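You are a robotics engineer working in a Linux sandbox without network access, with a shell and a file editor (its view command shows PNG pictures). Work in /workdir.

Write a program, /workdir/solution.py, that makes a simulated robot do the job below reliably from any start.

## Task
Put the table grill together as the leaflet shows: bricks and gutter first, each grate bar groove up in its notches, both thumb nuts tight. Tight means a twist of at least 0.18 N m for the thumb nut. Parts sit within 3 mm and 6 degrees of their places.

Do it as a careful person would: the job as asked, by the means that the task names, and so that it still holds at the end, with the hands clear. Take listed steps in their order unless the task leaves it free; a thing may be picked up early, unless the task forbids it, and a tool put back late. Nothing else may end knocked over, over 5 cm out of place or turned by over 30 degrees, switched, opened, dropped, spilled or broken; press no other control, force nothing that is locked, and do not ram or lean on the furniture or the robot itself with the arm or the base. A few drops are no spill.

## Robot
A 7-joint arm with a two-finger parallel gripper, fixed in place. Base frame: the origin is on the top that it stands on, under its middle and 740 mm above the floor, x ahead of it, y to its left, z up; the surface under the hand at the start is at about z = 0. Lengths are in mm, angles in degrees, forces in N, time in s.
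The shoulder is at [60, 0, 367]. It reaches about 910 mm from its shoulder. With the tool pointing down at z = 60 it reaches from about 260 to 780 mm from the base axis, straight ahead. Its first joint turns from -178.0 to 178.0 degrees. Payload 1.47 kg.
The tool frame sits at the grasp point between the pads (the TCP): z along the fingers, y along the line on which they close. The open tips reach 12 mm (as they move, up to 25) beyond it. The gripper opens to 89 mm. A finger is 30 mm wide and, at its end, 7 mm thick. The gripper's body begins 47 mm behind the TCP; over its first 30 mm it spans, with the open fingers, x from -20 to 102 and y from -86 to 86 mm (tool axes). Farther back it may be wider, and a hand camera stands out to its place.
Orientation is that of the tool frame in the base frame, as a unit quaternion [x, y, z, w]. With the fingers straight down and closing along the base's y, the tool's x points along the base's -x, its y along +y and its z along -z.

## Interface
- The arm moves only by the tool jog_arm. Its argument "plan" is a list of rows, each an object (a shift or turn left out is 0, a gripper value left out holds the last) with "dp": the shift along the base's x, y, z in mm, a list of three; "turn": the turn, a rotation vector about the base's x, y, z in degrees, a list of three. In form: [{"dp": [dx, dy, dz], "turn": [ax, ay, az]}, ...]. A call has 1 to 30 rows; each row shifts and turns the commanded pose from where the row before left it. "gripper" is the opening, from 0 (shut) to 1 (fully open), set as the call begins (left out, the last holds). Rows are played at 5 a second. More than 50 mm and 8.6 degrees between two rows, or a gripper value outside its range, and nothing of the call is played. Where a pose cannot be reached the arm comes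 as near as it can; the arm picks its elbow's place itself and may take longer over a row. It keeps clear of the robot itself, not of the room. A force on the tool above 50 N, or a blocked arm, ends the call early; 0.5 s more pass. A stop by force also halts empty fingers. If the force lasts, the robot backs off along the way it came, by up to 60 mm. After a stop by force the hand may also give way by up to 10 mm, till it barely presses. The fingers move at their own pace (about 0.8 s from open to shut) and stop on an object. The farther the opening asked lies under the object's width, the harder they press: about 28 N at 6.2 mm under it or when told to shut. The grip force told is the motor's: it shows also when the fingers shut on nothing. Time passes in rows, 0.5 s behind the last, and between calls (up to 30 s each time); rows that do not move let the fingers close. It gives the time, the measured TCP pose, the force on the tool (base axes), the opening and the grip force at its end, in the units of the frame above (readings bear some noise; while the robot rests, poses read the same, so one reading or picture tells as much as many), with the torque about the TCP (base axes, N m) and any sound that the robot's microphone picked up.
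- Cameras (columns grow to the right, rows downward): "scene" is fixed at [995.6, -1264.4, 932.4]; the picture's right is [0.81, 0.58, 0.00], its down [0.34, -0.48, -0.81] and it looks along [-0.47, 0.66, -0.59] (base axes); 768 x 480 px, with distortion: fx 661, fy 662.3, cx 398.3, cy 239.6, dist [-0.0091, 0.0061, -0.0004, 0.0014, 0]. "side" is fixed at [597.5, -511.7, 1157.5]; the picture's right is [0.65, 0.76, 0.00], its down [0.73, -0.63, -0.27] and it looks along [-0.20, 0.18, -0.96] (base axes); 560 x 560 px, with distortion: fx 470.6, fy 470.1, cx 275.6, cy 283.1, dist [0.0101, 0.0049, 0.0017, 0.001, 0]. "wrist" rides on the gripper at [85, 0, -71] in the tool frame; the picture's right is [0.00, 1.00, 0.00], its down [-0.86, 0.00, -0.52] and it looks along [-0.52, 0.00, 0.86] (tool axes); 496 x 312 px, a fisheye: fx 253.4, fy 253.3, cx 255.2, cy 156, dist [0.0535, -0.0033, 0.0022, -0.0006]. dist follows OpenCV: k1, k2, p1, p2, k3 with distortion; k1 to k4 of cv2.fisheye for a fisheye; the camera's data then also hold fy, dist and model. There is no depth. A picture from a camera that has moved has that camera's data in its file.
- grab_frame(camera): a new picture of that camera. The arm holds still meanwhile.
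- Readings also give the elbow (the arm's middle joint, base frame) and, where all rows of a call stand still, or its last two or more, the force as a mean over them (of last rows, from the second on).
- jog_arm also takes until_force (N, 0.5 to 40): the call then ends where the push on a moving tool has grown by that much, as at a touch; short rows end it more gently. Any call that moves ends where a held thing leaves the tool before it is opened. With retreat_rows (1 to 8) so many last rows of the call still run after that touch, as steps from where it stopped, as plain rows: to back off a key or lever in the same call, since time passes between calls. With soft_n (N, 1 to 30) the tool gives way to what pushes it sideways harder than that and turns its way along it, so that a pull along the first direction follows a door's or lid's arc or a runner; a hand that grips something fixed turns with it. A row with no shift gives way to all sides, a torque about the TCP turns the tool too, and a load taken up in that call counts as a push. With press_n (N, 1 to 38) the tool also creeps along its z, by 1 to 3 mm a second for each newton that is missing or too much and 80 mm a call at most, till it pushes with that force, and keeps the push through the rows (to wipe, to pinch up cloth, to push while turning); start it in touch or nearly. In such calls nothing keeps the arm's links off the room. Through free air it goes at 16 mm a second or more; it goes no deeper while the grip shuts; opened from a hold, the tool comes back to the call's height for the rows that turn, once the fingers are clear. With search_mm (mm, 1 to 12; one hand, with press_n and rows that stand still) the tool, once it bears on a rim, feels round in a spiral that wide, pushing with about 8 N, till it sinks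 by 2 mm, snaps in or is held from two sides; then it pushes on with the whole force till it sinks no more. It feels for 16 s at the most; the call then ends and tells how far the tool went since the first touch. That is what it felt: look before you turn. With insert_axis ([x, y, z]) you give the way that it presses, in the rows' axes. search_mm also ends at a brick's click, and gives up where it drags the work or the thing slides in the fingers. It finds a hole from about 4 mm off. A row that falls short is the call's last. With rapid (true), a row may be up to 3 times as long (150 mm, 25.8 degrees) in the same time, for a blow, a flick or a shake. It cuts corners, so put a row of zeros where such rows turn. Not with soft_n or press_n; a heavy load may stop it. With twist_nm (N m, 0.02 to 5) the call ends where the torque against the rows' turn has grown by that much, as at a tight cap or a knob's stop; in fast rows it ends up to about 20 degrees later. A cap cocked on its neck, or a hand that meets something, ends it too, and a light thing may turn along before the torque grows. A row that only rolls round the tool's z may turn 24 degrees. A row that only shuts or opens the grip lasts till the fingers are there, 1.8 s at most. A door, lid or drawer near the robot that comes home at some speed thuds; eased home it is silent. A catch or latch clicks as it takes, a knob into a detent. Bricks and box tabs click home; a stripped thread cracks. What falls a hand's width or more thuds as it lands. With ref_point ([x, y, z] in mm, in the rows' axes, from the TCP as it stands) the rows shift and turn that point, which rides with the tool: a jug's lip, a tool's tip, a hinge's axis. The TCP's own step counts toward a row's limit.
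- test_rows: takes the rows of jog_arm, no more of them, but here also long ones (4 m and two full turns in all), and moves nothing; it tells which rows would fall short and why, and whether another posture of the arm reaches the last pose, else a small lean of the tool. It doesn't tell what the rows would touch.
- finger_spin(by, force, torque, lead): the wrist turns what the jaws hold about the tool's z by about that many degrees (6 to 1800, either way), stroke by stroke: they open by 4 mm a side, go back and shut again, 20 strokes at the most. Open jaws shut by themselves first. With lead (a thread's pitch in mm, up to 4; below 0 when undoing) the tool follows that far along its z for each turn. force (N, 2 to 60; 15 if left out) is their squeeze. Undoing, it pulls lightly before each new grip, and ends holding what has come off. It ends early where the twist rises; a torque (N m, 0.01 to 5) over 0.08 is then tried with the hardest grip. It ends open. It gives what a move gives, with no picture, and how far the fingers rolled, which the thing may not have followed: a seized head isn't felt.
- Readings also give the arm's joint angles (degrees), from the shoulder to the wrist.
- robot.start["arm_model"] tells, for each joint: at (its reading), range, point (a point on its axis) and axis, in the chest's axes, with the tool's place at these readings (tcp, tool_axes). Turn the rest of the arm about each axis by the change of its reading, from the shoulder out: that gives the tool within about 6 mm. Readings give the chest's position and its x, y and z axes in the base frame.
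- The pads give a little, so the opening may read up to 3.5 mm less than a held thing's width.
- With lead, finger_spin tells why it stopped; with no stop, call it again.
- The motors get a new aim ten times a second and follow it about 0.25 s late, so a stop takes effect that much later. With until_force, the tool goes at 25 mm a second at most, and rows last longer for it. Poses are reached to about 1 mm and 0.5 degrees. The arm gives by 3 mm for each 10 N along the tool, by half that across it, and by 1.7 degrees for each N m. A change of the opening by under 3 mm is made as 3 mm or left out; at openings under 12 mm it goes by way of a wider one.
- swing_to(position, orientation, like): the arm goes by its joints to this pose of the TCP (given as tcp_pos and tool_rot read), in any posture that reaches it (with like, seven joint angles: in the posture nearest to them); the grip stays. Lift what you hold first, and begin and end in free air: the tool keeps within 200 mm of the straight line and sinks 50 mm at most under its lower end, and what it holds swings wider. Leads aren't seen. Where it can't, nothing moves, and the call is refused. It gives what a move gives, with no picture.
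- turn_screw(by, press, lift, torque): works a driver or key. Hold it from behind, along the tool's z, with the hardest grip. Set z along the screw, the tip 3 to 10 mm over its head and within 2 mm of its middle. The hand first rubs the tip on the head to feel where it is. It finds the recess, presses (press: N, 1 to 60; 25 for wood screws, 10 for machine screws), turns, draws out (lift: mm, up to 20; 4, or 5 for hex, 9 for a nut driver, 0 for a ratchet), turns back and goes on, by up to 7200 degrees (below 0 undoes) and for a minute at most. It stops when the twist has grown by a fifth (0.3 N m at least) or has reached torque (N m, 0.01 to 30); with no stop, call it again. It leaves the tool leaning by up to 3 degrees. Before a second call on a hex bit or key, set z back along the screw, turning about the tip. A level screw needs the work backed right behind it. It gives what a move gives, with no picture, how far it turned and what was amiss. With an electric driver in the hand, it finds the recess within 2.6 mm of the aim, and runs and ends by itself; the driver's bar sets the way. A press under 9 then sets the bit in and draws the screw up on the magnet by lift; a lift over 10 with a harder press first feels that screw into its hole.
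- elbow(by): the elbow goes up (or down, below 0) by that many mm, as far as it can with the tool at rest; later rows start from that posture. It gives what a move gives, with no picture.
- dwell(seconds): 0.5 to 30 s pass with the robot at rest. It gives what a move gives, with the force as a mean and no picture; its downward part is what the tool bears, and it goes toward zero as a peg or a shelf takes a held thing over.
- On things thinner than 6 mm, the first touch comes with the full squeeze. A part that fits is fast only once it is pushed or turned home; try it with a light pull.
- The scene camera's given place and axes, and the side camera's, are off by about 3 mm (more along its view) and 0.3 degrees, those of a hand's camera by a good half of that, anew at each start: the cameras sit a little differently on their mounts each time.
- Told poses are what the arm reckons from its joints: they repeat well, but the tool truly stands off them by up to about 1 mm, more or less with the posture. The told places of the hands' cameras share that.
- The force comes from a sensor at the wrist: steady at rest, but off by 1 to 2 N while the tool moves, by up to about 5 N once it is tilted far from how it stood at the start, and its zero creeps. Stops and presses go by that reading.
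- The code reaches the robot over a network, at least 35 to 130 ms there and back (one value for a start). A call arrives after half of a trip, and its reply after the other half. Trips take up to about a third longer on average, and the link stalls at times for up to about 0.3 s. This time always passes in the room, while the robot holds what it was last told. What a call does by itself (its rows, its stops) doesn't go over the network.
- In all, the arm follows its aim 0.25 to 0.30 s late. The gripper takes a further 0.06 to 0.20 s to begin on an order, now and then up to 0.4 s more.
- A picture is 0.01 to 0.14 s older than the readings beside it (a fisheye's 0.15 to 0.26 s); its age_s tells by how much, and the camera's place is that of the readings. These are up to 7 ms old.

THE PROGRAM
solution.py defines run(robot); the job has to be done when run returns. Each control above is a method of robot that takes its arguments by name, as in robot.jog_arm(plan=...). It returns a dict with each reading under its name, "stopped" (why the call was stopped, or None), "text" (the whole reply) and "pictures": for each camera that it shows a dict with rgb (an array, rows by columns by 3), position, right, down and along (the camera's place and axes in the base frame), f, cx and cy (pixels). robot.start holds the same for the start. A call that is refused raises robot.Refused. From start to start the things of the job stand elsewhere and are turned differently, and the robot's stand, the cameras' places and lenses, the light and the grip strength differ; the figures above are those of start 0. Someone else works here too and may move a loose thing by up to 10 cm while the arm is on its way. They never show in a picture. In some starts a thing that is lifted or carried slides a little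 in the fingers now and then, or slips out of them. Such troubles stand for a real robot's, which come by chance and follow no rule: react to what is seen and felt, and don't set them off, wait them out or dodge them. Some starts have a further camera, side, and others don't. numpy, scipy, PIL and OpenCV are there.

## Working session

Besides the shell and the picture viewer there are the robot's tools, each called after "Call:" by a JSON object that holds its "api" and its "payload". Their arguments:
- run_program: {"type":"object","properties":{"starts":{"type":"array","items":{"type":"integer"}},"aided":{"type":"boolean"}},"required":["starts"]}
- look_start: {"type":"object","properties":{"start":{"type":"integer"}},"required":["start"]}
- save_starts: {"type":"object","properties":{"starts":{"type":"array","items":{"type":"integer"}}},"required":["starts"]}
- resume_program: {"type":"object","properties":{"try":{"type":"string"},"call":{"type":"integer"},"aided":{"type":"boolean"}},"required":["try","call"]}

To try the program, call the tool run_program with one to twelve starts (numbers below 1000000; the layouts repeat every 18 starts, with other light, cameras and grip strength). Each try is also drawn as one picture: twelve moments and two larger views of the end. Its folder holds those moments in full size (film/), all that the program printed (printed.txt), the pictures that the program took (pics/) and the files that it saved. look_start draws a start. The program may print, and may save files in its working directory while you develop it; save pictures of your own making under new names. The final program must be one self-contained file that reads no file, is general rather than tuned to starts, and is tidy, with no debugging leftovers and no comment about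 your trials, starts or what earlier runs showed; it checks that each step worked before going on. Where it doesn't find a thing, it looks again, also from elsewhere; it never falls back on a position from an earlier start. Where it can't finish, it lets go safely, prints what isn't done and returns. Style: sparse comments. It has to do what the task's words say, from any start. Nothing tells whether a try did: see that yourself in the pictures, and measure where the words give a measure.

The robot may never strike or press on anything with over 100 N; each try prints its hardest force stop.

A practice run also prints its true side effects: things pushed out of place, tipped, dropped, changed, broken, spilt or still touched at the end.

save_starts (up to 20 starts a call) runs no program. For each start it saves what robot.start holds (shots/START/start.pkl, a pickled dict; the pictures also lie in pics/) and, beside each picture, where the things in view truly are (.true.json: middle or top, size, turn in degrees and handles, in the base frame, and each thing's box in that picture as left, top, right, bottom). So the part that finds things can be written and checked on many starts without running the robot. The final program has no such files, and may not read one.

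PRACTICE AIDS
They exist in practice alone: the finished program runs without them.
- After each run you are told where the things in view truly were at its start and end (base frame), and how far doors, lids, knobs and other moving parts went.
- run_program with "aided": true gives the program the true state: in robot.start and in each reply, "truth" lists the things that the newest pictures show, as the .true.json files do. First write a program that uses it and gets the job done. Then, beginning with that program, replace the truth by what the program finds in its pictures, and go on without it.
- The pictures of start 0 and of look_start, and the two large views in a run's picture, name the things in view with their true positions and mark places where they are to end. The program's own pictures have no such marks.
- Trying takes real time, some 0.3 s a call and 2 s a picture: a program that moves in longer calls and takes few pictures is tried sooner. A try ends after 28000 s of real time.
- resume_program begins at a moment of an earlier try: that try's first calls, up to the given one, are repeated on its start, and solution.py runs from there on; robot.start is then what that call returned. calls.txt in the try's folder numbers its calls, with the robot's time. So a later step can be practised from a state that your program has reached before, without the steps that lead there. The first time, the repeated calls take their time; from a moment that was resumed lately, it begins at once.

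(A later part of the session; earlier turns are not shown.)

```bash
cd /workdir; ls runs | tail -8; python dr.py 053; for f in runs/053_*/log.txt; do echo == $f; grep -n -i "stop\|force" $f | head -20; done
```

```text
050_start98
050_start99
051_start95
052_start95
053_start90
053_start92
053_start94
053_start95
053_start90
  ok  <F0.00> 41:firebrick S(303,-302,45,t8) T S(408,-461,11,t0) T S(443,-464,11,t0)
  ok  <F0.36> 146:firebrick S(194,-376,45,t9) D S T S(417,-362,11,t0)
  ok  <F0.31> 248:firebrick S(212,-220,45,t8) D s S S T S(417,-362,11,t0)
053_start92
  ok  <F0.59> 38:firebrick S(283,-318,45,t8) T S(428,-453,11,t0)
  ok  <F0.26> 114:firebrick S(264,-392,45,t9) D S T S(402,-350,11,t0)
  ok  <F0.00> 211:firebrick S(290,-232,44,t8) D S T S(407,-300,11,t0)
053_start94
  ok  <F0.35> 38:firebrick S(320,-294,46,t14) T S(477,-457,11,t0)
  ok  <F0.00> 114:firebrick S(250,-372,45,t9) D s*4 S S
  ok  <F1.00> 237:firebrick S(238,-223,44,t9) D S D S D S D S T S(464,-283,11,t0)
053_start95
  ok  <slip> 51:firebrick S(469,-466,11,t0) <F0.76> 75:firebrick S T S(516,-483,11,t0)
  ok  <F0.76> 151:firebrick S(234,-393,44,t11) D S T S(456,-375,11,t0) <slip> 223:firebrick S S t S t S D S
  XX  <slip> 344:firebrick S(571,-273,11,t0) S D <F0.99> 388:firebrick S D s S s S s*10 no firebrick was found
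failed, ok [1, 11]
== runs/053_start90/log.txt
116:    #32 t=56.9 jog_arm 26 {'until_force': 8} p=[456.1, -461.3, 66.3] w=66.0/0.1 F=[0.2, 0.2, 0.4] M=[-0.04, 0.03, 0.0] 
121:    #35 t=60.6 jog_arm 10 {'until_force': 5} p=[455.9, -461.3, 36.0] w=66.0/0.1 F=[0.2, 0.2, -0.1] M=[-0.03, 0.04, 0.0] 
127:    #40 t=70.8 jog_arm 13 {'until_force': 5} p=[303.5, -299.9, 143.3] w=54.0/21.4 F=[0.0, 0.4, -2.2] M=[-0.06, 0.01, 0.0] 
129:FORCED firebrick f 0.00
150:    #54 t=106.6 jog_arm 20 {'until_force': 8} p=[308.7, -302.5, 87.9] w=88.0/0.0 F=[0.2, 0.4, 0.1] M=[-0.06, 0.03, 0.01] 
154:    #57 t=108.4 jog_arm 1 {'until_force': 5} p=[309.4, -303.2, 87.8] w=88.0/0.1 F=[0.1, 0.5, 0.0] M=[-0.08, 0.01, 0.02] 
155:    #58 t=111.2 jog_arm 11 {'until_force': 5} p=[304.0, -302.4, 58.1] w=88.0/0.1 F=[0.1, 0.6, -0.1] M=[-0.09, 0.02, 0.01] 
157:    #60 t=114.9 jog_arm 8 {'until_force': 9} p=[304.2, -302.6, 98.2] w=74.4/21.8 F=[0.0, 0.4, -2.2] M=[-0.05, 0.01, 0.0] 
158:    #61 t=119.1 jog_arm 18 {'until_force': 9} p=[304.1, -302.2, 183.0] w=74.4/21.3 F=[-0.2, 0.6, -2.0] M=[-0.08, -0.02, 0.01] 
163:    #65 t=126.3 jog_arm 5 {'until_force': 2} p=[407.8, -462.1, 47.1] w=74.0/21.6 F=[0.4, 0.8, -1.8] M=[-0.12, 0.06, 0.0] 
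164:    #66 t=132.5 jog_arm 30 {'until_force': 1.5} p=[407.7, -461.3, 26.8] w=74.0/21.7 F=[0.2, 0.3, -1.9] M=[-0.05, 0.03, -0.01] stopped in row 28: the force on the tool changed by as much as was ask
167:    #67 t=133.8 jog_arm 8 {'until_force': 3} p=[407.8, -461.5, 26.6] w=74.0/21.3 F=[0.2, 0.3, -1.9] M=[-0.05, 0.03, 0.0] stopped in row 4: the force on the tool changed by as much as was aske
192:    #83 t=171.1 jog_arm 25 {'until_force': 8} p=[408.1, -460.8, 55.2] w=88.4/0.0 F=[0.0, 0.3, 0.3] M=[-0.04, -0.01, 0.0] 
196:    #86 t=173.0 jog_arm 1 {'until_force': 5} p=[408.2, -460.8, 55.4] w=88.4/0.2 F=[-0.2, 0.3, -0.1] M=[-0.05, -0.04, 0.0] 
197:    #87 t=175.5 jog_arm 10 {'until_force': 5} p=[408.3, -461.3, 25.6] w=88.4/0.2 F=[-0.1, 0.3, 0.0] M=[-0.04, -0.01, 0.0] 
199:    #89 t=179.3 jog_arm 8 {'until_force': 9} p=[408.3, -460.8, 65.4] w=74.0/21.2 F=[0.2, 0.4, -1.9] M=[-0.05, 0.02, -0.01] 
200:    #90 t=184.6 jog_arm 24 {'until_force': 9} p=[408.3, -460.4, 180.7] w=74.0/21.7 F=[0.2, 0.6, -2.1] M=[-0.07, 0.02, -0.01] 
205:    #94 t=189.8 jog_arm 5 {'until_force': 2} p=[443.3, -464.6, 48.1] w=74.0/21.6 F=[-0.1, 0.2, -1.7] M=[-0.02, -0.01, 0.01] 
206:    #95 t=196.4 jog_arm 30 {'until_force': 1.5} p=[443.2, -464.1, 25.8] w=74.0/22.5 F=[0.0, 0.4, -1.9] M=[-0.05, 0.0, 0.0] stopped in row 30: the force on the tool changed by as much as was ask
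209:    #96 t=197.7 jog_arm 6 {'until_force': 3} p=[443.3, -464.1, 25.8] w=74.0/22.0 F=[0.1, 0.4, -2.0] M=[-0.06, 0.02, 0.0] stopped in row 4: the force on the tool changed by as much as was aske
== runs/053_start92/log.txt
115:    #29 t=51.9 jog_arm 26 {'until_force': 8} p=[478.0, -463.2, 66.5] w=66.0/0.0 F=[0.0, 0.1, 0.0] M=[-0.02, -0.02, -0.01] 
120:    #32 t=55.7 jog_arm 11 {'until_force': 5} p=[478.0, -463.1, 37.5] w=66.0/0.1 F=[-0.1, 0.1, 0.2] M=[-0.02, -0.03, 0.0] 
126:    #37 t=65.4 jog_arm 12 {'until_force': 5} p=[274.6, -315.8, 144.0] w=53.9/22.9 F=[0.3, 0.0, -1.6] M=[0.0, 0.04, -0.01] 
128:FORCED firebrick f 0.59
149:    #51 t=100.1 jog_arm 20 {'until_force': 8} p=[288.9, -317.7, 88.4] w=88.0/0.0 F=[0.0, 0.2, 0.0] M=[-0.03, -0.02, 0.0] 
153:    #54 t=101.9 jog_arm 1 {'until_force': 5} p=[288.9, -317.7, 88.7] w=88.0/0.0 F=[0.0, 0.0, 0.0] M=[-0.01, -0.01, -0.01] 
154:    #55 t=104.7 jog_arm 11 {'until_force': 5} p=[284.5, -318.2, 59.6] w=88.0/0.0 F=[-0.3, -0.1, 0.0] M=[0.02, -0.06, 0.0] 
156:    #57 t=108.4 jog_arm 8 {'until_force': 9} p=[284.6, -318.2, 98.8] w=73.9/22.7 F=[-0.1, 0.1, -2.3] M=[-0.02, -0.01, 0.0] 
157:    #58 t=112.6 jog_arm 18 {'until_force': 9} p=[284.9, -317.5, 185.6] w=73.9/22.9 F=[-0.3, -0.1, -1.6] M=[0.01, -0.05, -0.01] 
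162:    #62 t=117.8 jog_arm 5 {'until_force': 2} p=[426.9, -452.7, 46.6] w=73.9/23.4 F=[0.0, 0.0, -1.6] M=[0.0, 0.0, -0.01] 
163:    #63 t=124.4 jog_arm 30 {'until_force': 1.5} p=[427.2, -453.0, 25.5] w=73.9/22.8 F=[0.2, 0.1, -1.6] M=[0.0, 0.02, 0.0] stopped in row 30: the force on the tool changed by as much as was ask
166:    #64 t=125.6 jog_arm 6 {'until_force': 3} p=[426.8, -452.4, 25.3] w=73.9/22.8 F=[0.2, 0.1, -1.5] M=[-0.01, 0.01, 0.0] stopped in row 3: the force on the tool changed by as much as was aske
195:    #82 t=156.8 jog_arm 26 {'until_force': 8} p=[427.4, -453.1, 67.1] w=65.6/0.0 F=[0.1, 0.1, 0.0] M=[0.0, 0.0, -0.01] 
200:    #85 t=160.4 jog_arm 10 {'until_force': 5} p=[427.2, -453.2, 36.7] w=65.6/0.0 F=[0.3, 0.2, 0.1] M=[-0.02, 0.03, -0.02] 
212:    #93 t=170.7 jog_arm 5 {'until_force': 2} p=[234.8, -308.6, 79.0] w=53.9/22.6 F=[0.0, 0.0, -1.7] M=[-0.01, 0.0, -0.01] 
213:    #94 t=175.1 jog_arm 19 {'until_force': 1.5} p=[235.0, -309.1, 65.5] w=53.9/23.2 F=[-0.6, 1.1, 4.0] M=[0.18, 0.17, -0.02] stopped in row 19: the force on the tool changed by as much as was ask
232:    #105 t=191.4 jog_arm 26 {'until_force': 8} p=[470.3, -370.6, 67.1] w=65.6/0.1 F=[-0.3, 0.1, -0.3] M=[-0.03, -0.06, 0.0] 
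237:    #108 t=195.0 jog_arm 10 {'until_force': 5} p=[470.4, -370.9, 36.9] w=65.6/0.0 F=[-0.3, -0.2, -0.1] M=[0.02, -0.07, 0.0] 
243:    #113 t=205.5 jog_arm 13 {'until_force': 5} p=[275.1, -392.7, 144.4] w=53.9/22.6 F=[-0.3, 0.3, -1.8] M=[-0.04, -0.05, 0.0] 
245:FORCED firebrick f 0.26
== runs/053_start94/log.txt
109:    #29 t=52.8 jog_arm 26 {'until_force': 8} p=[531.5, -466.7, 66.6] w=65.9/0.1 F=[0.0, 0.2, -0.4] M=[-0.02, 0.01, 0.0] 
114:    #32 t=56.6 jog_arm 10 {'until_force': 5} p=[531.6, -466.9, 37.0] w=65.9/0.0 F=[0.2, 0.0, -0.1] M=[0.01, 0.03, 0.01] 
120:    #37 t=66.8 jog_arm 12 {'until_force': 5} p=[342.4, -297.4, 144.6] w=54.0/27.8 F=[0.0, -0.3, -1.8] M=[0.05, 0.01, 0.0] 
122:FORCED firebrick f 0.35
142:    #51 t=102.4 jog_arm 21 {'until_force': 8} p=[335.1, -292.4, 87.8] w=88.4/0.1 F=[0.3, 0.1, 0.1] M=[-0.01, 0.03, 0.02] 
146:    #54 t=104.3 jog_arm 1 {'until_force': 5} p=[335.1, -292.3, 87.9] w=88.4/0.0 F=[0.6, 0.1, 0.0] M=[0.0, 0.08, 0.01] 
147:    #55 t=106.9 jog_arm 10 {'until_force': 5} p=[316.5, -293.9, 63.5] w=88.4/0.0 F=[0.7, 0.3, 0.2] M=[-0.02, 0.07, 0.02] 
149:    #57 t=110.6 jog_arm 8 {'until_force': 9} p=[316.4, -293.8, 103.0] w=73.9/27.8 F=[0.3, 0.4, -1.4] M=[-0.04, 0.03, 0.04] 
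150:    #58 t=114.8 jog_arm 18 {'until_force': 9} p=[316.6, -294.2, 190.3] w=73.9/27.4 F=[0.5, 0.6, -1.4] M=[-0.06, 0.05, 0.05] 
155:    #62 t=121.6 jog_arm 5 {'until_force': 2} p=[477.5, -456.3, 51.1] w=73.9/27.6 F=[0.4, 0.6, -1.6] M=[-0.03, 0.04, 0.04] 
156:    #63 t=128.0 jog_arm 30 {'until_force': 1.5} p=[477.9, -456.5, 29.5] w=73.9/27.1 F=[0.5, 0.2, -0.3] M=[-0.02, 0.04, 0.05] stopped in row 29: the force on the tool changed by as much as was ask
159:    #64 t=129.3 jog_arm 7 {'until_force': 3} p=[477.9, -456.5, 29.5] w=73.9/27.1 F=[-0.1, 0.2, 1.2] M=[0.1, 0.05, 0.03] stopped in row 4: the force on the tool changed by as much as was aske
188:    #82 t=163.7 jog_arm 26 {'until_force': 8} p=[477.7, -456.6, 66.7] w=65.9/0.0 F=[0.4, 0.3, 0.0] M=[-0.03, 0.07, 0.01] 
193:    #85 t=167.3 jog_arm 10 {'until_force': 5} p=[477.7, -456.4, 36.9] w=65.9/0.0 F=[0.6, 0.1, 0.2] M=[-0.01, 0.09, 0.01] 
205:    #93 t=178.8 jog_arm 5 {'until_force': 2} p=[293.8, -296.4, 80.4] w=54.0/27.5 F=[0.5, 0.5, -1.6] M=[-0.06, 0.08, 0.0] 
206:    #94 t=183.4 jog_arm 19 {'until_force': 1.5} p=[294.0, -296.3, 66.1] w=54.0/27.8 F=[0.4, 0.0, -0.4] M=[-0.06, 0.05, 0.01] stopped in row 19: the force on the tool changed by as much as was ask
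225:    #105 t=199.9 jog_arm 26 {'until_force': 8} p=[504.6, -376.3, 67.6] w=66.4/0.0 F=[0.7, 0.1, -0.1] M=[0.0, 0.12, 0.01] 
230:    #108 t=203.6 jog_arm 10 {'until_force': 5} p=[504.6, -376.4, 36.9] w=66.4/0.1 F=[0.2, 0.1, 0.1] M=[0.0, 0.03, 0.01] 
236:    #113 t=214.5 jog_arm 13 {'until_force': 5} p=[261.0, -379.9, 144.8] w=54.0/27.9 F=[0.5, 0.1, -1.8] M=[0.0, 0.08, 0.01] 
238:FORCED firebrick f 0.00
== runs/053_start95/log.txt
119:    #32 t=57.8 jog_arm 26 {'until_force': 8} p=[537.7, -467.6, 66.7] w=66.1/0.0 F=[0.2, 0.1, -0.2] M=[0.0, 0.02, 0.01] 
142:    #45 t=74.5 jog_arm 26 {'until_force': 8} p=[463.0, -455.4, 67.3] w=66.1/0.0 F=[0.3, 0.0, -0.1] M=[0.01, 0.04, 0.01] 
147:    #48 t=78.4 jog_arm 11 {'until_force': 5} p=[463.3, -455.4, 36.9] w=66.1/0.1 F=[0.2, -0.4, -0.3] M=[0.08, 0.01, 0.0] 
150:    #51 t=82.9 jog_arm 5 {} p=[462.9, -455.1, 183.1] w=0.0/11.2 F=[0.2, -0.4, -0.1] M=[0.07, 0.03, 0.0] stopped in row 5: the held thing left the tool; the commanded pose is 
175:    #66 t=112.9 jog_arm 26 {'until_force': 8} p=[468.7, -466.4, 66.7] w=66.1/0.0 F=[0.4, 0.0, -0.2] M=[0.0, 0.04, 0.01] 
180:    #69 t=116.6 jog_arm 10 {'until_force': 5} p=[468.6, -466.2, 36.7] w=66.1/0.0 F=[0.2, -0.3, 0.2] M=[0.05, 0.02, 0.0] 
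186:    #74 t=126.5 jog_arm 13 {'until_force': 5} p=[339.7, -310.1, 144.7] w=54.0/28.0 F=[0.4, 0.0, -1.7] M=[0.0, 0.05, 0.01] 
188:FORCED firebrick f 0.76
209:    #88 t=164.3 jog_arm 22 {'until_force': 8} p=[324.4, -308.5, 83.2] w=88.5/0.0 F=[0.4, -0.1, 0.1] M=[0.02, 0.05, 0.01] 
213:    #91 t=166.2 jog_arm 1 {'until_force': 5} p=[324.6, -308.3, 83.3] w=88.5/0.0 F=[0.4, -0.2, -0.2] M=[0.03, 0.02, 0.03] 
214:    #92 t=168.9 jog_arm 11 {'until_force': 5} p=[343.2, -310.3, 61.0] w=88.5/0.0 F=[0.4, 0.0, 0.0] M=[0.0, 0.04, 0.0] 
216:    #94 t=172.9 jog_arm 8 {'until_force': 9} p=[343.0, -310.5, 100.3] w=74.5/27.9 F=[0.4, 0.0, -2.2] M=[-0.01, 0.0, 0.0] 
217:    #95 t=177.1 jog_arm 18 {'until_force': 9} p=[343.5, -310.5, 186.8] w=74.5/28.1 F=[0.5, -0.2, -2.5] M=[0.02, -0.03, 0.02] 
222:    #99 t=183.1 jog_arm 5 {'until_force': 2} p=[514.0, -483.0, 50.7] w=74.5/28.0 F=[0.0, 0.0, -1.8] M=[0.02, -0.02, 0.01] 
223:    #100 t=189.5 jog_arm 30 {'until_force': 1.5} p=[513.5, -483.4, 28.9] w=74.5/27.9 F=[0.3, -0.3, -0.8] M=[0.07, 0.02, 0.04] stopped in row 29: the force on the tool changed by as much as was ask
226:    #101 t=191.1 jog_arm 7 {'until_force': 3} p=[513.6, -483.4, 28.5] w=74.5/27.4 F=[0.6, -0.5, 0.0] M=[0.09, 0.06, 0.06] stopped in row 5: the force on the tool changed by as much as was aske
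255:    #119 t=224.9 jog_arm 26 {'until_force': 8} p=[516.1, -482.5, 66.5] w=65.5/0.1 F=[0.3, 0.0, 0.1] M=[0.01, 0.04, 0.01] 
260:    #122 t=228.7 jog_arm 11 {'until_force': 5} p=[516.0, -482.8, 36.8] w=65.5/0.2 F=[0.2, 0.1, 0.3] M=[0.0, 0.03, 0.01] 
272:    #130 t=239.5 jog_arm 5 {'until_force': 2} p=[290.0, -311.3, 80.1] w=54.0/27.1 F=[0.0, 0.0, -1.7] M=[0.0, 0.0, 0.0] 
273:    #131 t=244.1 jog_arm 19 {'until_force': 1.5} p=[289.4, -311.2, 66.5] w=54.0/27.5 F=[-0.1, -0.5, -1.8] M=[0.0, 0.01, 0.0] stopped in row 19: the force on the tool changed by as much as was ask
```

```bash
cd /workdir; cat src/c_arm.py; cat src/t_debug.py
```

```text
class Arm:
    """The robot's motions. `pose` is where the tool is, `aim` where it was sent, `holding` the width it grips."""

    def __init__(self, robot):
        self.robot = robot
        self.model = {key: np.array(value) for key, value in robot.start["arm_model"].items()}
        self.chest = np.array(robot.start["chest position"])
        self.holding = None
        self.barred, self.keep_out = [], None
        self.read(robot.start)
        self.aim = self.pose

    def read(self, reply):
        self.pose = rigid(reply["tcp_pos"], Rotation.from_quat(reply["tool_rot"]).as_matrix())
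        self.width, self.force = reply["gripper_width"], reply["ft_force"]
        self.joints = np.array(reply["joint angles"])
        self.stopped = reply["stopped"] or "out of reach" * ("out of reach" in reply["text"])
        if self.stopped:
            self.aim = self.pose
        if self.holding and ("left the tool" in self.stopped or self.width < self.holding / 2):
            self.holding = None
            raise Lost("a part slipped out of the fingers")

    def forward(self, joints):
        """The tool's pose at these joint angles, and each joint's axis and a point on it."""
        model, chain, axes, points = self.model, frame(*self.chest), [], []
        for axis, point, turn in zip(model["axis"], model["point"], np.radians(joints - model["at"])):
            axes.append(chain[:3, :3] @ axis)
            points.append(apply(chain, point))
            rotation = cv2.Rodrigues(axis * turn)[0]
            chain = chain @ rigid(point - rotation @ point, rotation)
        return chain @ rigid(model["tcp"], model["tool_axes"].T), np.array(axes), np.array(points)

    def spine(self, joints):
        """Points within the wrist and the forearm."""
        pose, axes, points = self.forward(joints)
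        return np.vstack([apply(pose, WRIST), points[4] - np.outer(range(0, 281, 35), axes[4])])

    def is_clear(self, joints):
        return self.keep_out is None or distance(self.spine(joints), self.keep_out).min() > 45

    def posture(self, pose):
        """Joint angles, elbow up and well inside their ranges, that reach the pose; else None."""
        if any(norm(difference(pose, other)) < 20 for other in self.barred):
            return None
        x, y = pose[:2, 3]
        bearing = np.degrees(np.arctan2(y, x - self.model["point"][0, 0]))
        swivel = 48 * ramp(x, 350, 430) * ramp(y, -130, -50)  # keeps the forearm away from the fireplace
        joints = np.array([bearing - swivel, 15, swivel, 115, 0, 50, wrap(bearing - heading(pose))])
        low, high = (self.model["range"] + (2, -2)).T
        low[3] = STRAIGHTEST_ELBOW
        low[6], high[6] = low[6] + swivel / 3, high[6] - swivel / 3  # near its end the robot would swing the elbow out
        weight = np.array([1, 1, 1, 200, 200, 200])
        for _ in range(30):
            reached, axes, points = self.forward(joints)
            jacobian = np.c_[np.cross(axes, reached[:3, 3] - points), axes].T
            error = difference(reached, pose)
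            if np.abs(error).max() < 0.2:
                return joints if self.is_clear(joints) else None
            error[3:] = np.radians(error[3:])
            system = np.vstack([jacobian * weight[:, None], np.diag([5, 5, 60, 5, 15, 5, 5])])
            step = np.degrees(np.linalg.lstsq(system, np.r_[error * weight, np.zeros(7)], rcond=None)[0])
            joints = np.clip(joints + step * min(1, 25 / np.abs(step).max()), low, high)
        return None

    def leg(self, pose, joints):
        """Goes to the pose by the joints. False if the robot finds no way or is stopped."""
        try:
            reply = self.robot.swing_to(position=pose[:3, 3].tolist(), like=joints.tolist(),
                                        orientation=Rotation.from_matrix(pose[:3, :3]).as_quat().tolist())
        except self.robot.Refused:
            return False
        self.aim = pose
        self.read(reply)
        return not self.stopped

    def swing(self, pose):
        """Goes to the pose through free air: around what it has to keep out of, and in short legs if it must."""
        joints, self.stopped = self.posture(pose), ""
        if joints is None:
            raise Barred("a pose is out of reach")
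        way, height = np.linspace(self.joints, joints, 9)[1:-1], min(self.pose[2, 3], pose[2, 3])
        if not all(map(self.is_clear, way)):
            detour = frame(y=-130) @ self.forward(way[3])[0]
            if (between := self.posture(detour)) is not None:
                self.leg(detour, between)
        if self.leg(pose, joints):
            return
        for between in np.linspace(self.joints, joints, 5)[1:-1]:
            tool = self.forward(between)[0]
            if self.stopped or not self.leg(raised(tool, max(0, height + 40 - tool[2, 3])), between):
                break
        if self.stopped or not self.leg(pose, joints):
            self.barred.append(pose)
            raise Barred("the arm found no way to a pose")

    def move(self, pose, step=30.0, **options):
        """Goes straight to the pose. False if the move was stopped short."""
        start, change, self.aim = self.aim, difference(self.aim, pose), pose
        count = int(np.ceil(max(norm(change[:3]) / step, norm(change[3:]) / 6, 1)))
        rows = [{"dp": (change[:3] / count).tolist(), "turn": (change[3:] / count).tolist()}] * count
        for first in range(0, count, 30):
            self.read(self.robot.jog_arm(plan=rows[first:first + 30], **options))
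            if "row's line" in self.stopped:
                done = np.clip(difference(start, self.pose)[:3] @ change[:3] / (change[:3] @ change[:3] + 1e-6), 0, 1)
                self.aim = rigid(start[:3, 3] + done * change[:3], from_vector(done * change)[:3, :3] @ start[:3, :3])
            if self.stopped:
                return False
        return True

    def move_to_height(self, height, step=30.0, **options):
        return self.move(raised(self.aim, height - self.aim[2, 3]), step, **options)

    def wait(self, rows=2, **options):
        self.read(self.robot.jog_arm(plan=[{"dp": [0, 0, 0]}] * rows, **options))

    def grip(self, opening):
        self.holding = None
        self.wait(3, gripper=min(1.0, opening / FULL_OPENING))

    def picture(self):
        return self.robot.grab_frame(camera="wrist")["pictures"]["wrist"]


import pickle, time, os, traceback
np.set_printoptions(precision=2, suppress=True, linewidth=200)
LOG = open('log.txt', 'w'); VIEWS = []; NCALL = [0]; T0 = time.time()
def log(*a): print(*a, file=LOG, flush=True)
def v6(p): return to_vector(p)
KNOWN = ("joints allow a turn about the tool's z of", 'stopped', 'text', 't', 'tcp_pos', 'tool_rot', 'ft_force', 'mean force', 'wrist_torque', 'gripper_width', 'gripper_force', 'joint angles', 'elbow', 'chest position', 'chest axes', 'pictures', 'truth')
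class Proxy:
    def __init__(s, r): s.r = r; s.start = r.start; s.Refused = r.Refused; s._g = 0
    def __getattr__(s, n):
        def call(**k):
            NCALL[0] += 1
            try: r = getattr(s.r, n)(**k)
            except s.Refused as e: log('REFUSED', NCALL[0], n, np.round(k.get('position', 0)), np.round(k.get('like', 0)), e); raise
            if n != 'grab_frame':
                if n == 'finger_spin': log('    TEXT', r['stopped'])
                o = {a: b for a, b in k.items() if a not in ('plan', 'like', 'orientation', 'position')}
                log(f"    #{NCALL[0]} t={r.get('t')} {n} {len(k.get('plan', ()))} {o} p={r['tcp_pos']} w={r['gripper_width']}/{r['gripper_force']} F={r['ft_force']} M={r['wrist_torque']}" + (f" J={np.round(r['joint angles']).astype(int)}" if n == 'swing_to' or r['tcp_pos'][1] > -170 else ''), (r['stopped'] or '')[:70],
                    *[f'{a}={b}' for a, b in r.items() if a not in KNOWN and 'stopped' not in a])
            s.last = r; s.grip = r.get('gripper_force', getattr(s, '_g', 0)); s._g = s.grip
            return r
        return call
def spy(owner, name, fmt):
    f = owner[name] if isinstance(owner, dict) else getattr(owner, name)
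    def g(*a, **k):
        r = f(*a, **k)
        try: fmt(r, *a, **k)
        except Exception: log(traceback.format_exc())
        return r
    if isinstance(owner, dict): owner[name] = g
    else: setattr(owner, name, g)
def state(job):
    return dict(newracks=True, correction=job.correction, box=job.box, area=job.area, racks=[(s is BAR_RACK, p) for s, p in job.racks], model=job.arm.model, chest=job.arm.chest, aim=job.arm.aim,
                parts=[(LEAFLET_ORDER.index(p.kind), p.pose, p.seat) for p in job.parts])
def on_look(view, job, *a):
    view.n = NCALL[0]
    pickle.dump(dict(pic=job.arm.robot.last['pictures']['wrist'], pose=job.arm.pose, w=job.arm.width, state=state(job), truth=job.arm.robot.last.get('truth')), open(f'view{NCALL[0]:04d}.pkl', 'wb'))
    log(f'  LOOK {NCALL[0]}', 'aim error', difference(job.arm.aim, job.arm.pose))
    for t in job.arm.robot.last.get('truth') or ():
        c = apply(inv(job.arm.pose), t['centre'])
        if norm(c) < 85 and job.arm.robot.grip > 5: log('  TRUE in hand', t['name'], c, 'yaw %.0f' % ((t['yaw'] - heading(job.arm.pose) + 45) % 90 - 45), 'tilt', t['tilt'])
spy(Job, 'look', on_look)
def shape_name(s): return next((k.name for k in LEAFLET_ORDER if k.shape is s), 'box')
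def on_refine(r, views, shape, pose, spread, things=(), axes=np.eye(4), credit=0):
    if len(views) > 1: return
    log(f'  refine {shape_name(shape)} share {r[1]:.2f} change', v6(inv(pose @ axes) @ r[0] @ axes), 'at', r[0][:3, 3], '%.2f' % heading(r[0]))
    pickle.dump((views[0].n, shape_name(shape), pose, r[0]), open('fits.pkl', 'ab'))
spy(globals(), 'refine', on_refine)
spy(globals(), 'slide', lambda r, view, shape, pose, *a: log('  slide %.2f' % (inv(pose) @ r)[0, 3]))
spy(globals(), 'search', lambda r, view, shape, *a: log('  search', shape_name(shape), np.array([x[0] for x in r])))
spy(Job, 'plan', lambda r, job, part, grips, *a, **k: log(f'  plan {part.kind.name}', r and f'grip {grips.index(r.grip)} take psi %.0f give psi %.0f' % (heading(r.take @ r.grip.pose), heading(job.box @ r.goal @ r.grip.pose))))
spy(Job, 'refind_firebox', lambda r, job, part: log('  REFIND'))
_lower = Job.lower
def lower(job, goal, entry, slack):
    arm = job.arm; mv = arm.move; tries = []
    def move(pose, step=30.0, **o):
        r = mv(pose, step, **o)
        if o.get('until_force') == 1.5:
            d = difference(goal, arm.pose); R = job.box[:3, :3].T
            tries.append(1); log('  TRY uvz', R @ d[:3], 'rot', R @ d[3:], 'F', R @ arm.robot.last['ft_force'], 'M', R @ arm.robot.last['wrist_torque'])
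        return r
    arm.move = move
    try: r = _lower(job, goal, entry, slack)
    finally: del arm.move
    log('  LOWER', r, len(tries))
    if r and FEEL and entry in (12, 22, 35) and arm.holding:
        home = arm.aim; arm.move(raised(home, 4)); mid = arm.aim; out = []
        for axis in (0, 1):
            e = job.box[:3, axis]; ends = []
            for sign in (1, -1):
                arm.move(frame(*e * 3.5 * sign) @ mid, step=0.5, until_force=1.5)
                ends.append(difference(goal, arm.pose)[:3] @ e); arm.move(mid)
            out += ['uv'[axis], np.array(ends), 'mid %.2f' % np.mean(ends)]
        log('  WINDOW', entry, *out); arm.move(home, step=1)
    return r
Job.lower = lower
spy(Job, 'pick', lambda r, job, part, grip: log('  HELD', r))
spy(Job, 'find_in_hand', lambda r, job, view, part: log('  INHAND', part.kind.name, '0 lifted'))
spy(Job, 'is_still_there', lambda r, job, part: log('  THERE', part.kind.name, r))
spy(Job, 'draw_out', lambda r, job, part, *a: log('DRAWN', part.kind.name))
spy(Job, 'put_down', lambda r, *a: log('PUT BACK'))
spy(Job, 'is_seated', lambda r, *a: log('  SEATED', r))
_prepare = Job.prepare
def prepare(job):
    _prepare(job)
Job.prepare = prepare
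FEEL = False; EXTRA = []
def on_install(r, job, kind):
    log(f'DONE {kind.name} call {NCALL[0]} real {time.time() - T0:.0f}')
    pickle.dump(state(job), open(f'state{NCALL[0]:04d}.pkl', 'wb'))
spy(Job, 'install', on_install)
spy(Job, 'prepare', lambda r, job: (log('PREPARED call', NCALL[0], v6(job.correction), [job.missing(k) for k in LEAFLET_ORDER]), pickle.dump(state(job), open(f'state{NCALL[0]:04d}.pkl', 'wb'))))
def restore(robot, path):
    s = pickle.load(open(path, 'rb')); robot.start = dict(robot.start, arm_model=s['model']); robot.start['chest position'] = s['chest']
    NCALL[0] = int(path[-8:-4]); job = Job(robot); job.arm.aim = s['aim']
    job.correction, job.box, job.area, job.racks = s['correction'], s['box'], s['area'], [(BAR_RACK if k else RAIL_RACK, p) for k, p in s['racks']]
    if not s.get('newracks'): job.racks = [(r, frame(*np.mean(P, 0)[:2, 3], 0, heading(P[0]))) for r in (RAIL_RACK, BAR_RACK) if (P := [p for a, p in job.racks[:11] if a is r and (r is RAIL_RACK or p[1, 3] < -400)])]
    job.arm.keep_out = FIREPLACE + job.box[:3, 3:]
    job.parts = [Part(LEAFLET_ORDER[k], p, None if q is None else min(LEAFLET_ORDER[k].seats, key=lambda x: norm(x - q))) for k, p, q in s['parts']]
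    return job
def desc(kind, p): return f'{kind.middle(p).round(1)} h {heading(p):.0f} tilt {tilt(p):.0f} y_z {p[2, 1]:.2f}'
def true_near(job, kind, p):
    T = [t for t in job.arm.robot.last.get('truth') or () if kind.name.split()[-1] in t['name']]
    t = min(T, key=lambda t: norm(np.array(t['centre']) - kind.middle(p)), default=None)
    return t and (t['centre'], t['yaw'], t['tilt'])
_around = Job.look_around
def around(job, kind, pose):
    views = _around(job, kind, pose); job.seen = [v.n for v in views]; return views
Job.look_around = around
_sight = Job.sight
def sight(job, part):
    guess = part.pose; r = _sight(job, part)
    log('SIGHT', part.kind.name, r, job.seen, desc(part.kind, part.pose), 'true', true_near(job, part.kind, part.pose))
    pickle.dump(dict(kind=LEAFLET_ORDER.index(part.kind), fell=guess, found=r and part.pose, views=job.seen, truth=job.arm.robot.last.get('truth'), part=job.parts.index(part), label=LABEL[0]), open(f'drop{NCALL[0]:04d}.pkl', 'wb'))
    return r
Job.sight = sight; LABEL = [None]
spy(Sighting, 'discover', lambda r, *a: log('  discover', np.array([x[0] for x in r])))
spy(Sighting, 'settle', lambda r, *a: log('  settle %.2f' % r[1]))
spy(NutSighting, 'settle', lambda r, *a: log('  nutspot %.2f' % r[0], r[1][:3, 3].round()) if r[0] > 0.5 else 0)
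spy(NutSighting, 'snap', lambda r, *a: log('  nutsnap %.2f' % r[1], desc(NUT, r[0])))
spy(Job, 'shove', lambda r, job, part, tool, change: log('SHOVE', part.kind.name, tool[:3, 3], change[:2, 3]))
spy(Job, 'is_settled', lambda r, job, part: log('SETTLED', r, part.seat is not None))
spy(Job, 'transfer', lambda r, job, part, plan: log('TRANSFER', r, desc(part.kind, job.box @ plan.goal)))
_retrieve = Job.retrieve
CURRENT = [None]
def retrieve(job, part, seat):
    CURRENT[0] = part
    log('FELL', NCALL[0], part.kind.name, 'from', part.pose[:3, 3].round()); pickle.dump(dict(state(job), fallen=job.parts.index(part)), open(f'state{NCALL[0]:04d}.pkl', 'wb'))
    _retrieve(job, part, seat)
Job.retrieve = retrieve
_insert = Job.insert
def insert(job, part, goal):
    """Lets the held part fall somewhere on its way, if the test asks for it."""
    key = (part.kind.name, len(job.vacant(part.kind)))
    COUNT[key] = COUNT.get(key, 0) + 1
    if COUNT[key] <= REPEAT: DROPPED.discard(key)
    if not DROPS or key in DROPPED or RNG[0].random() > DROPS.get(part.kind, 0):
        DROPPED.add(key); return _insert(job, part, goal)
    DROPPED.add(key); arm, rng = job.arm, RNG[0]
    end = job.above(job.box @ goal @ inv(part.held), part.kind, job.box @ goal)
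    j0, j1, f = arm.posture(arm.aim), arm.posture(end), np.clip(rng.uniform(-0.3, FMAX), 0, 1)
    if SPOT:
        at = job.box @ SPOT(rng, goal); arm.swing(job.above(at @ inv(part.held), part.kind, at)); arm.move(at @ inv(part.held), until_force=5, step=5)
    else: arm.swing(arm.forward(j0 + f * (j1 - j0))[0])
    arm.holding = None
    arm.wait(5, gripper=min(1, (arm.width + 30) / 88)); log('FORCED', part.kind.name, 'f %.2f' % f)
    raise Lost('forced')
Job.insert = insert; COUNT = {}; REPEAT = 1; DROPS = None; DROPPED = set(); RNG = [None]
def rolltest(job, kind):
    """Lays a part on the bench in each roll, and looks at it."""
    part = max(job.loose(kind), key=lambda each: norm(each.pose[:2, 3]))
    LABEL[0] = part.pose; ok = job.sight(part); LABEL[0] = None
    part.pose = frame(*kind.middle(part.pose)[:2], kind.rest, heading(part.pose))
    plan = job.plan_transfer(part, [g for g in kind.fetching_grips if tilt(g.lie) < 1], np.eye(4), kind.tipping_grips)
    if not plan or not job.transfer(part, plan): log('ROLLTEST no fetch'); return
    for angle in (90, 180, -90, 0):
        now = [g for g in kind.tipping_grips if tilt(part.pose @ g.lie) < 25]
        then = [g for g in kind.tipping_grips if tilt(frame(roll=angle) @ g.lie) < 1]
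        plan = job.plan_transfer(part, now, frame(pitch=90), then)
        if not plan or not job.transfer(part, plan): log('ROLLTEST failed'); return
        plan = job.plan_transfer(part, then, np.eye(4), kind.tipping_grips)
        if not plan or not job.transfer(part, plan): log('ROLLTEST failed'); return
        LABEL[0] = want = part.pose; job.sight(part); LABEL[0] = None
        log('ROLL', kind.name, angle, 'error', difference(want @ frame(z=kind.size[2] / 2), part.pose @ frame(z=kind.size[2] / 2)))
        part.pose = min((kind.rolled(part.pose @ frame(yaw=y), a) for a in (0, 90, 180, 270) for y in (0, 180)), key=lambda p: norm(difference(want, p)[3:]))
    job.is_settled(part)
SPOT = None; ROLLS = (); SKIP = (); FMAX = 1.1; NOSPIN = False
_tighten = Job.tighten
Job.tighten = lambda job, o: setattr(job.arm, "holding", None) if NOSPIN else _tighten(job, o)
def run(robot):
    robot = Proxy(robot); RNG[0] = np.random.default_rng(int(robot.start['pictures']['wrist']['rgb'].sum()) if 'wrist' in robot.start['pictures'] else 0)
    try:
        if RESUME:
            job = restore(robot, RESUME); fallen = pickle.load(open(RESUME, 'rb')).get('fallen')
            if fallen is not None:
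                part = job.parts[fallen]; DROPPED.add((part.kind.name, len(job.vacant(part.kind)))); job.retrieve(part, job.vacant(part.kind)[0])
        else: job = Job(robot); job.prepare()
        for kind in LEAFLET_ORDER[:UPTO]:
            if kind in SKIP: continue
            if kind in ROLLS: rolltest(job, kind)
            while job.vacant(kind):
                try: job.install(kind)
                except Trouble as e:
                    if not DROPS or kind is RAIL or job.arm.holding or 'stopped' in str(e): raise
                    log(f'DONE {kind.name} GAVEUP {NCALL[0]} Trouble: {e}'); job.look(); robot.grab_frame(camera='scene')
                    if CURRENT[0] in job.parts: job.parts.remove(CURRENT[0]); job.racks.append((kind.shape, CURRENT[0].pose))
                    job.parts.append(Part(kind, np.eye(4), job.vacant(kind)[0]))
        for kind in LEAFLET_ORDER[UPTO:]:
            if kind in ROLLS: rolltest(job, kind)
    except Exception:
        log(traceback.format_exc()); print(traceback.format_exc()[-100:]); robot.grab_frame(camera='scene')
    job.withdraw(); print([len(job.vacant(k)) for k in LEAFLET_ORDER])
```

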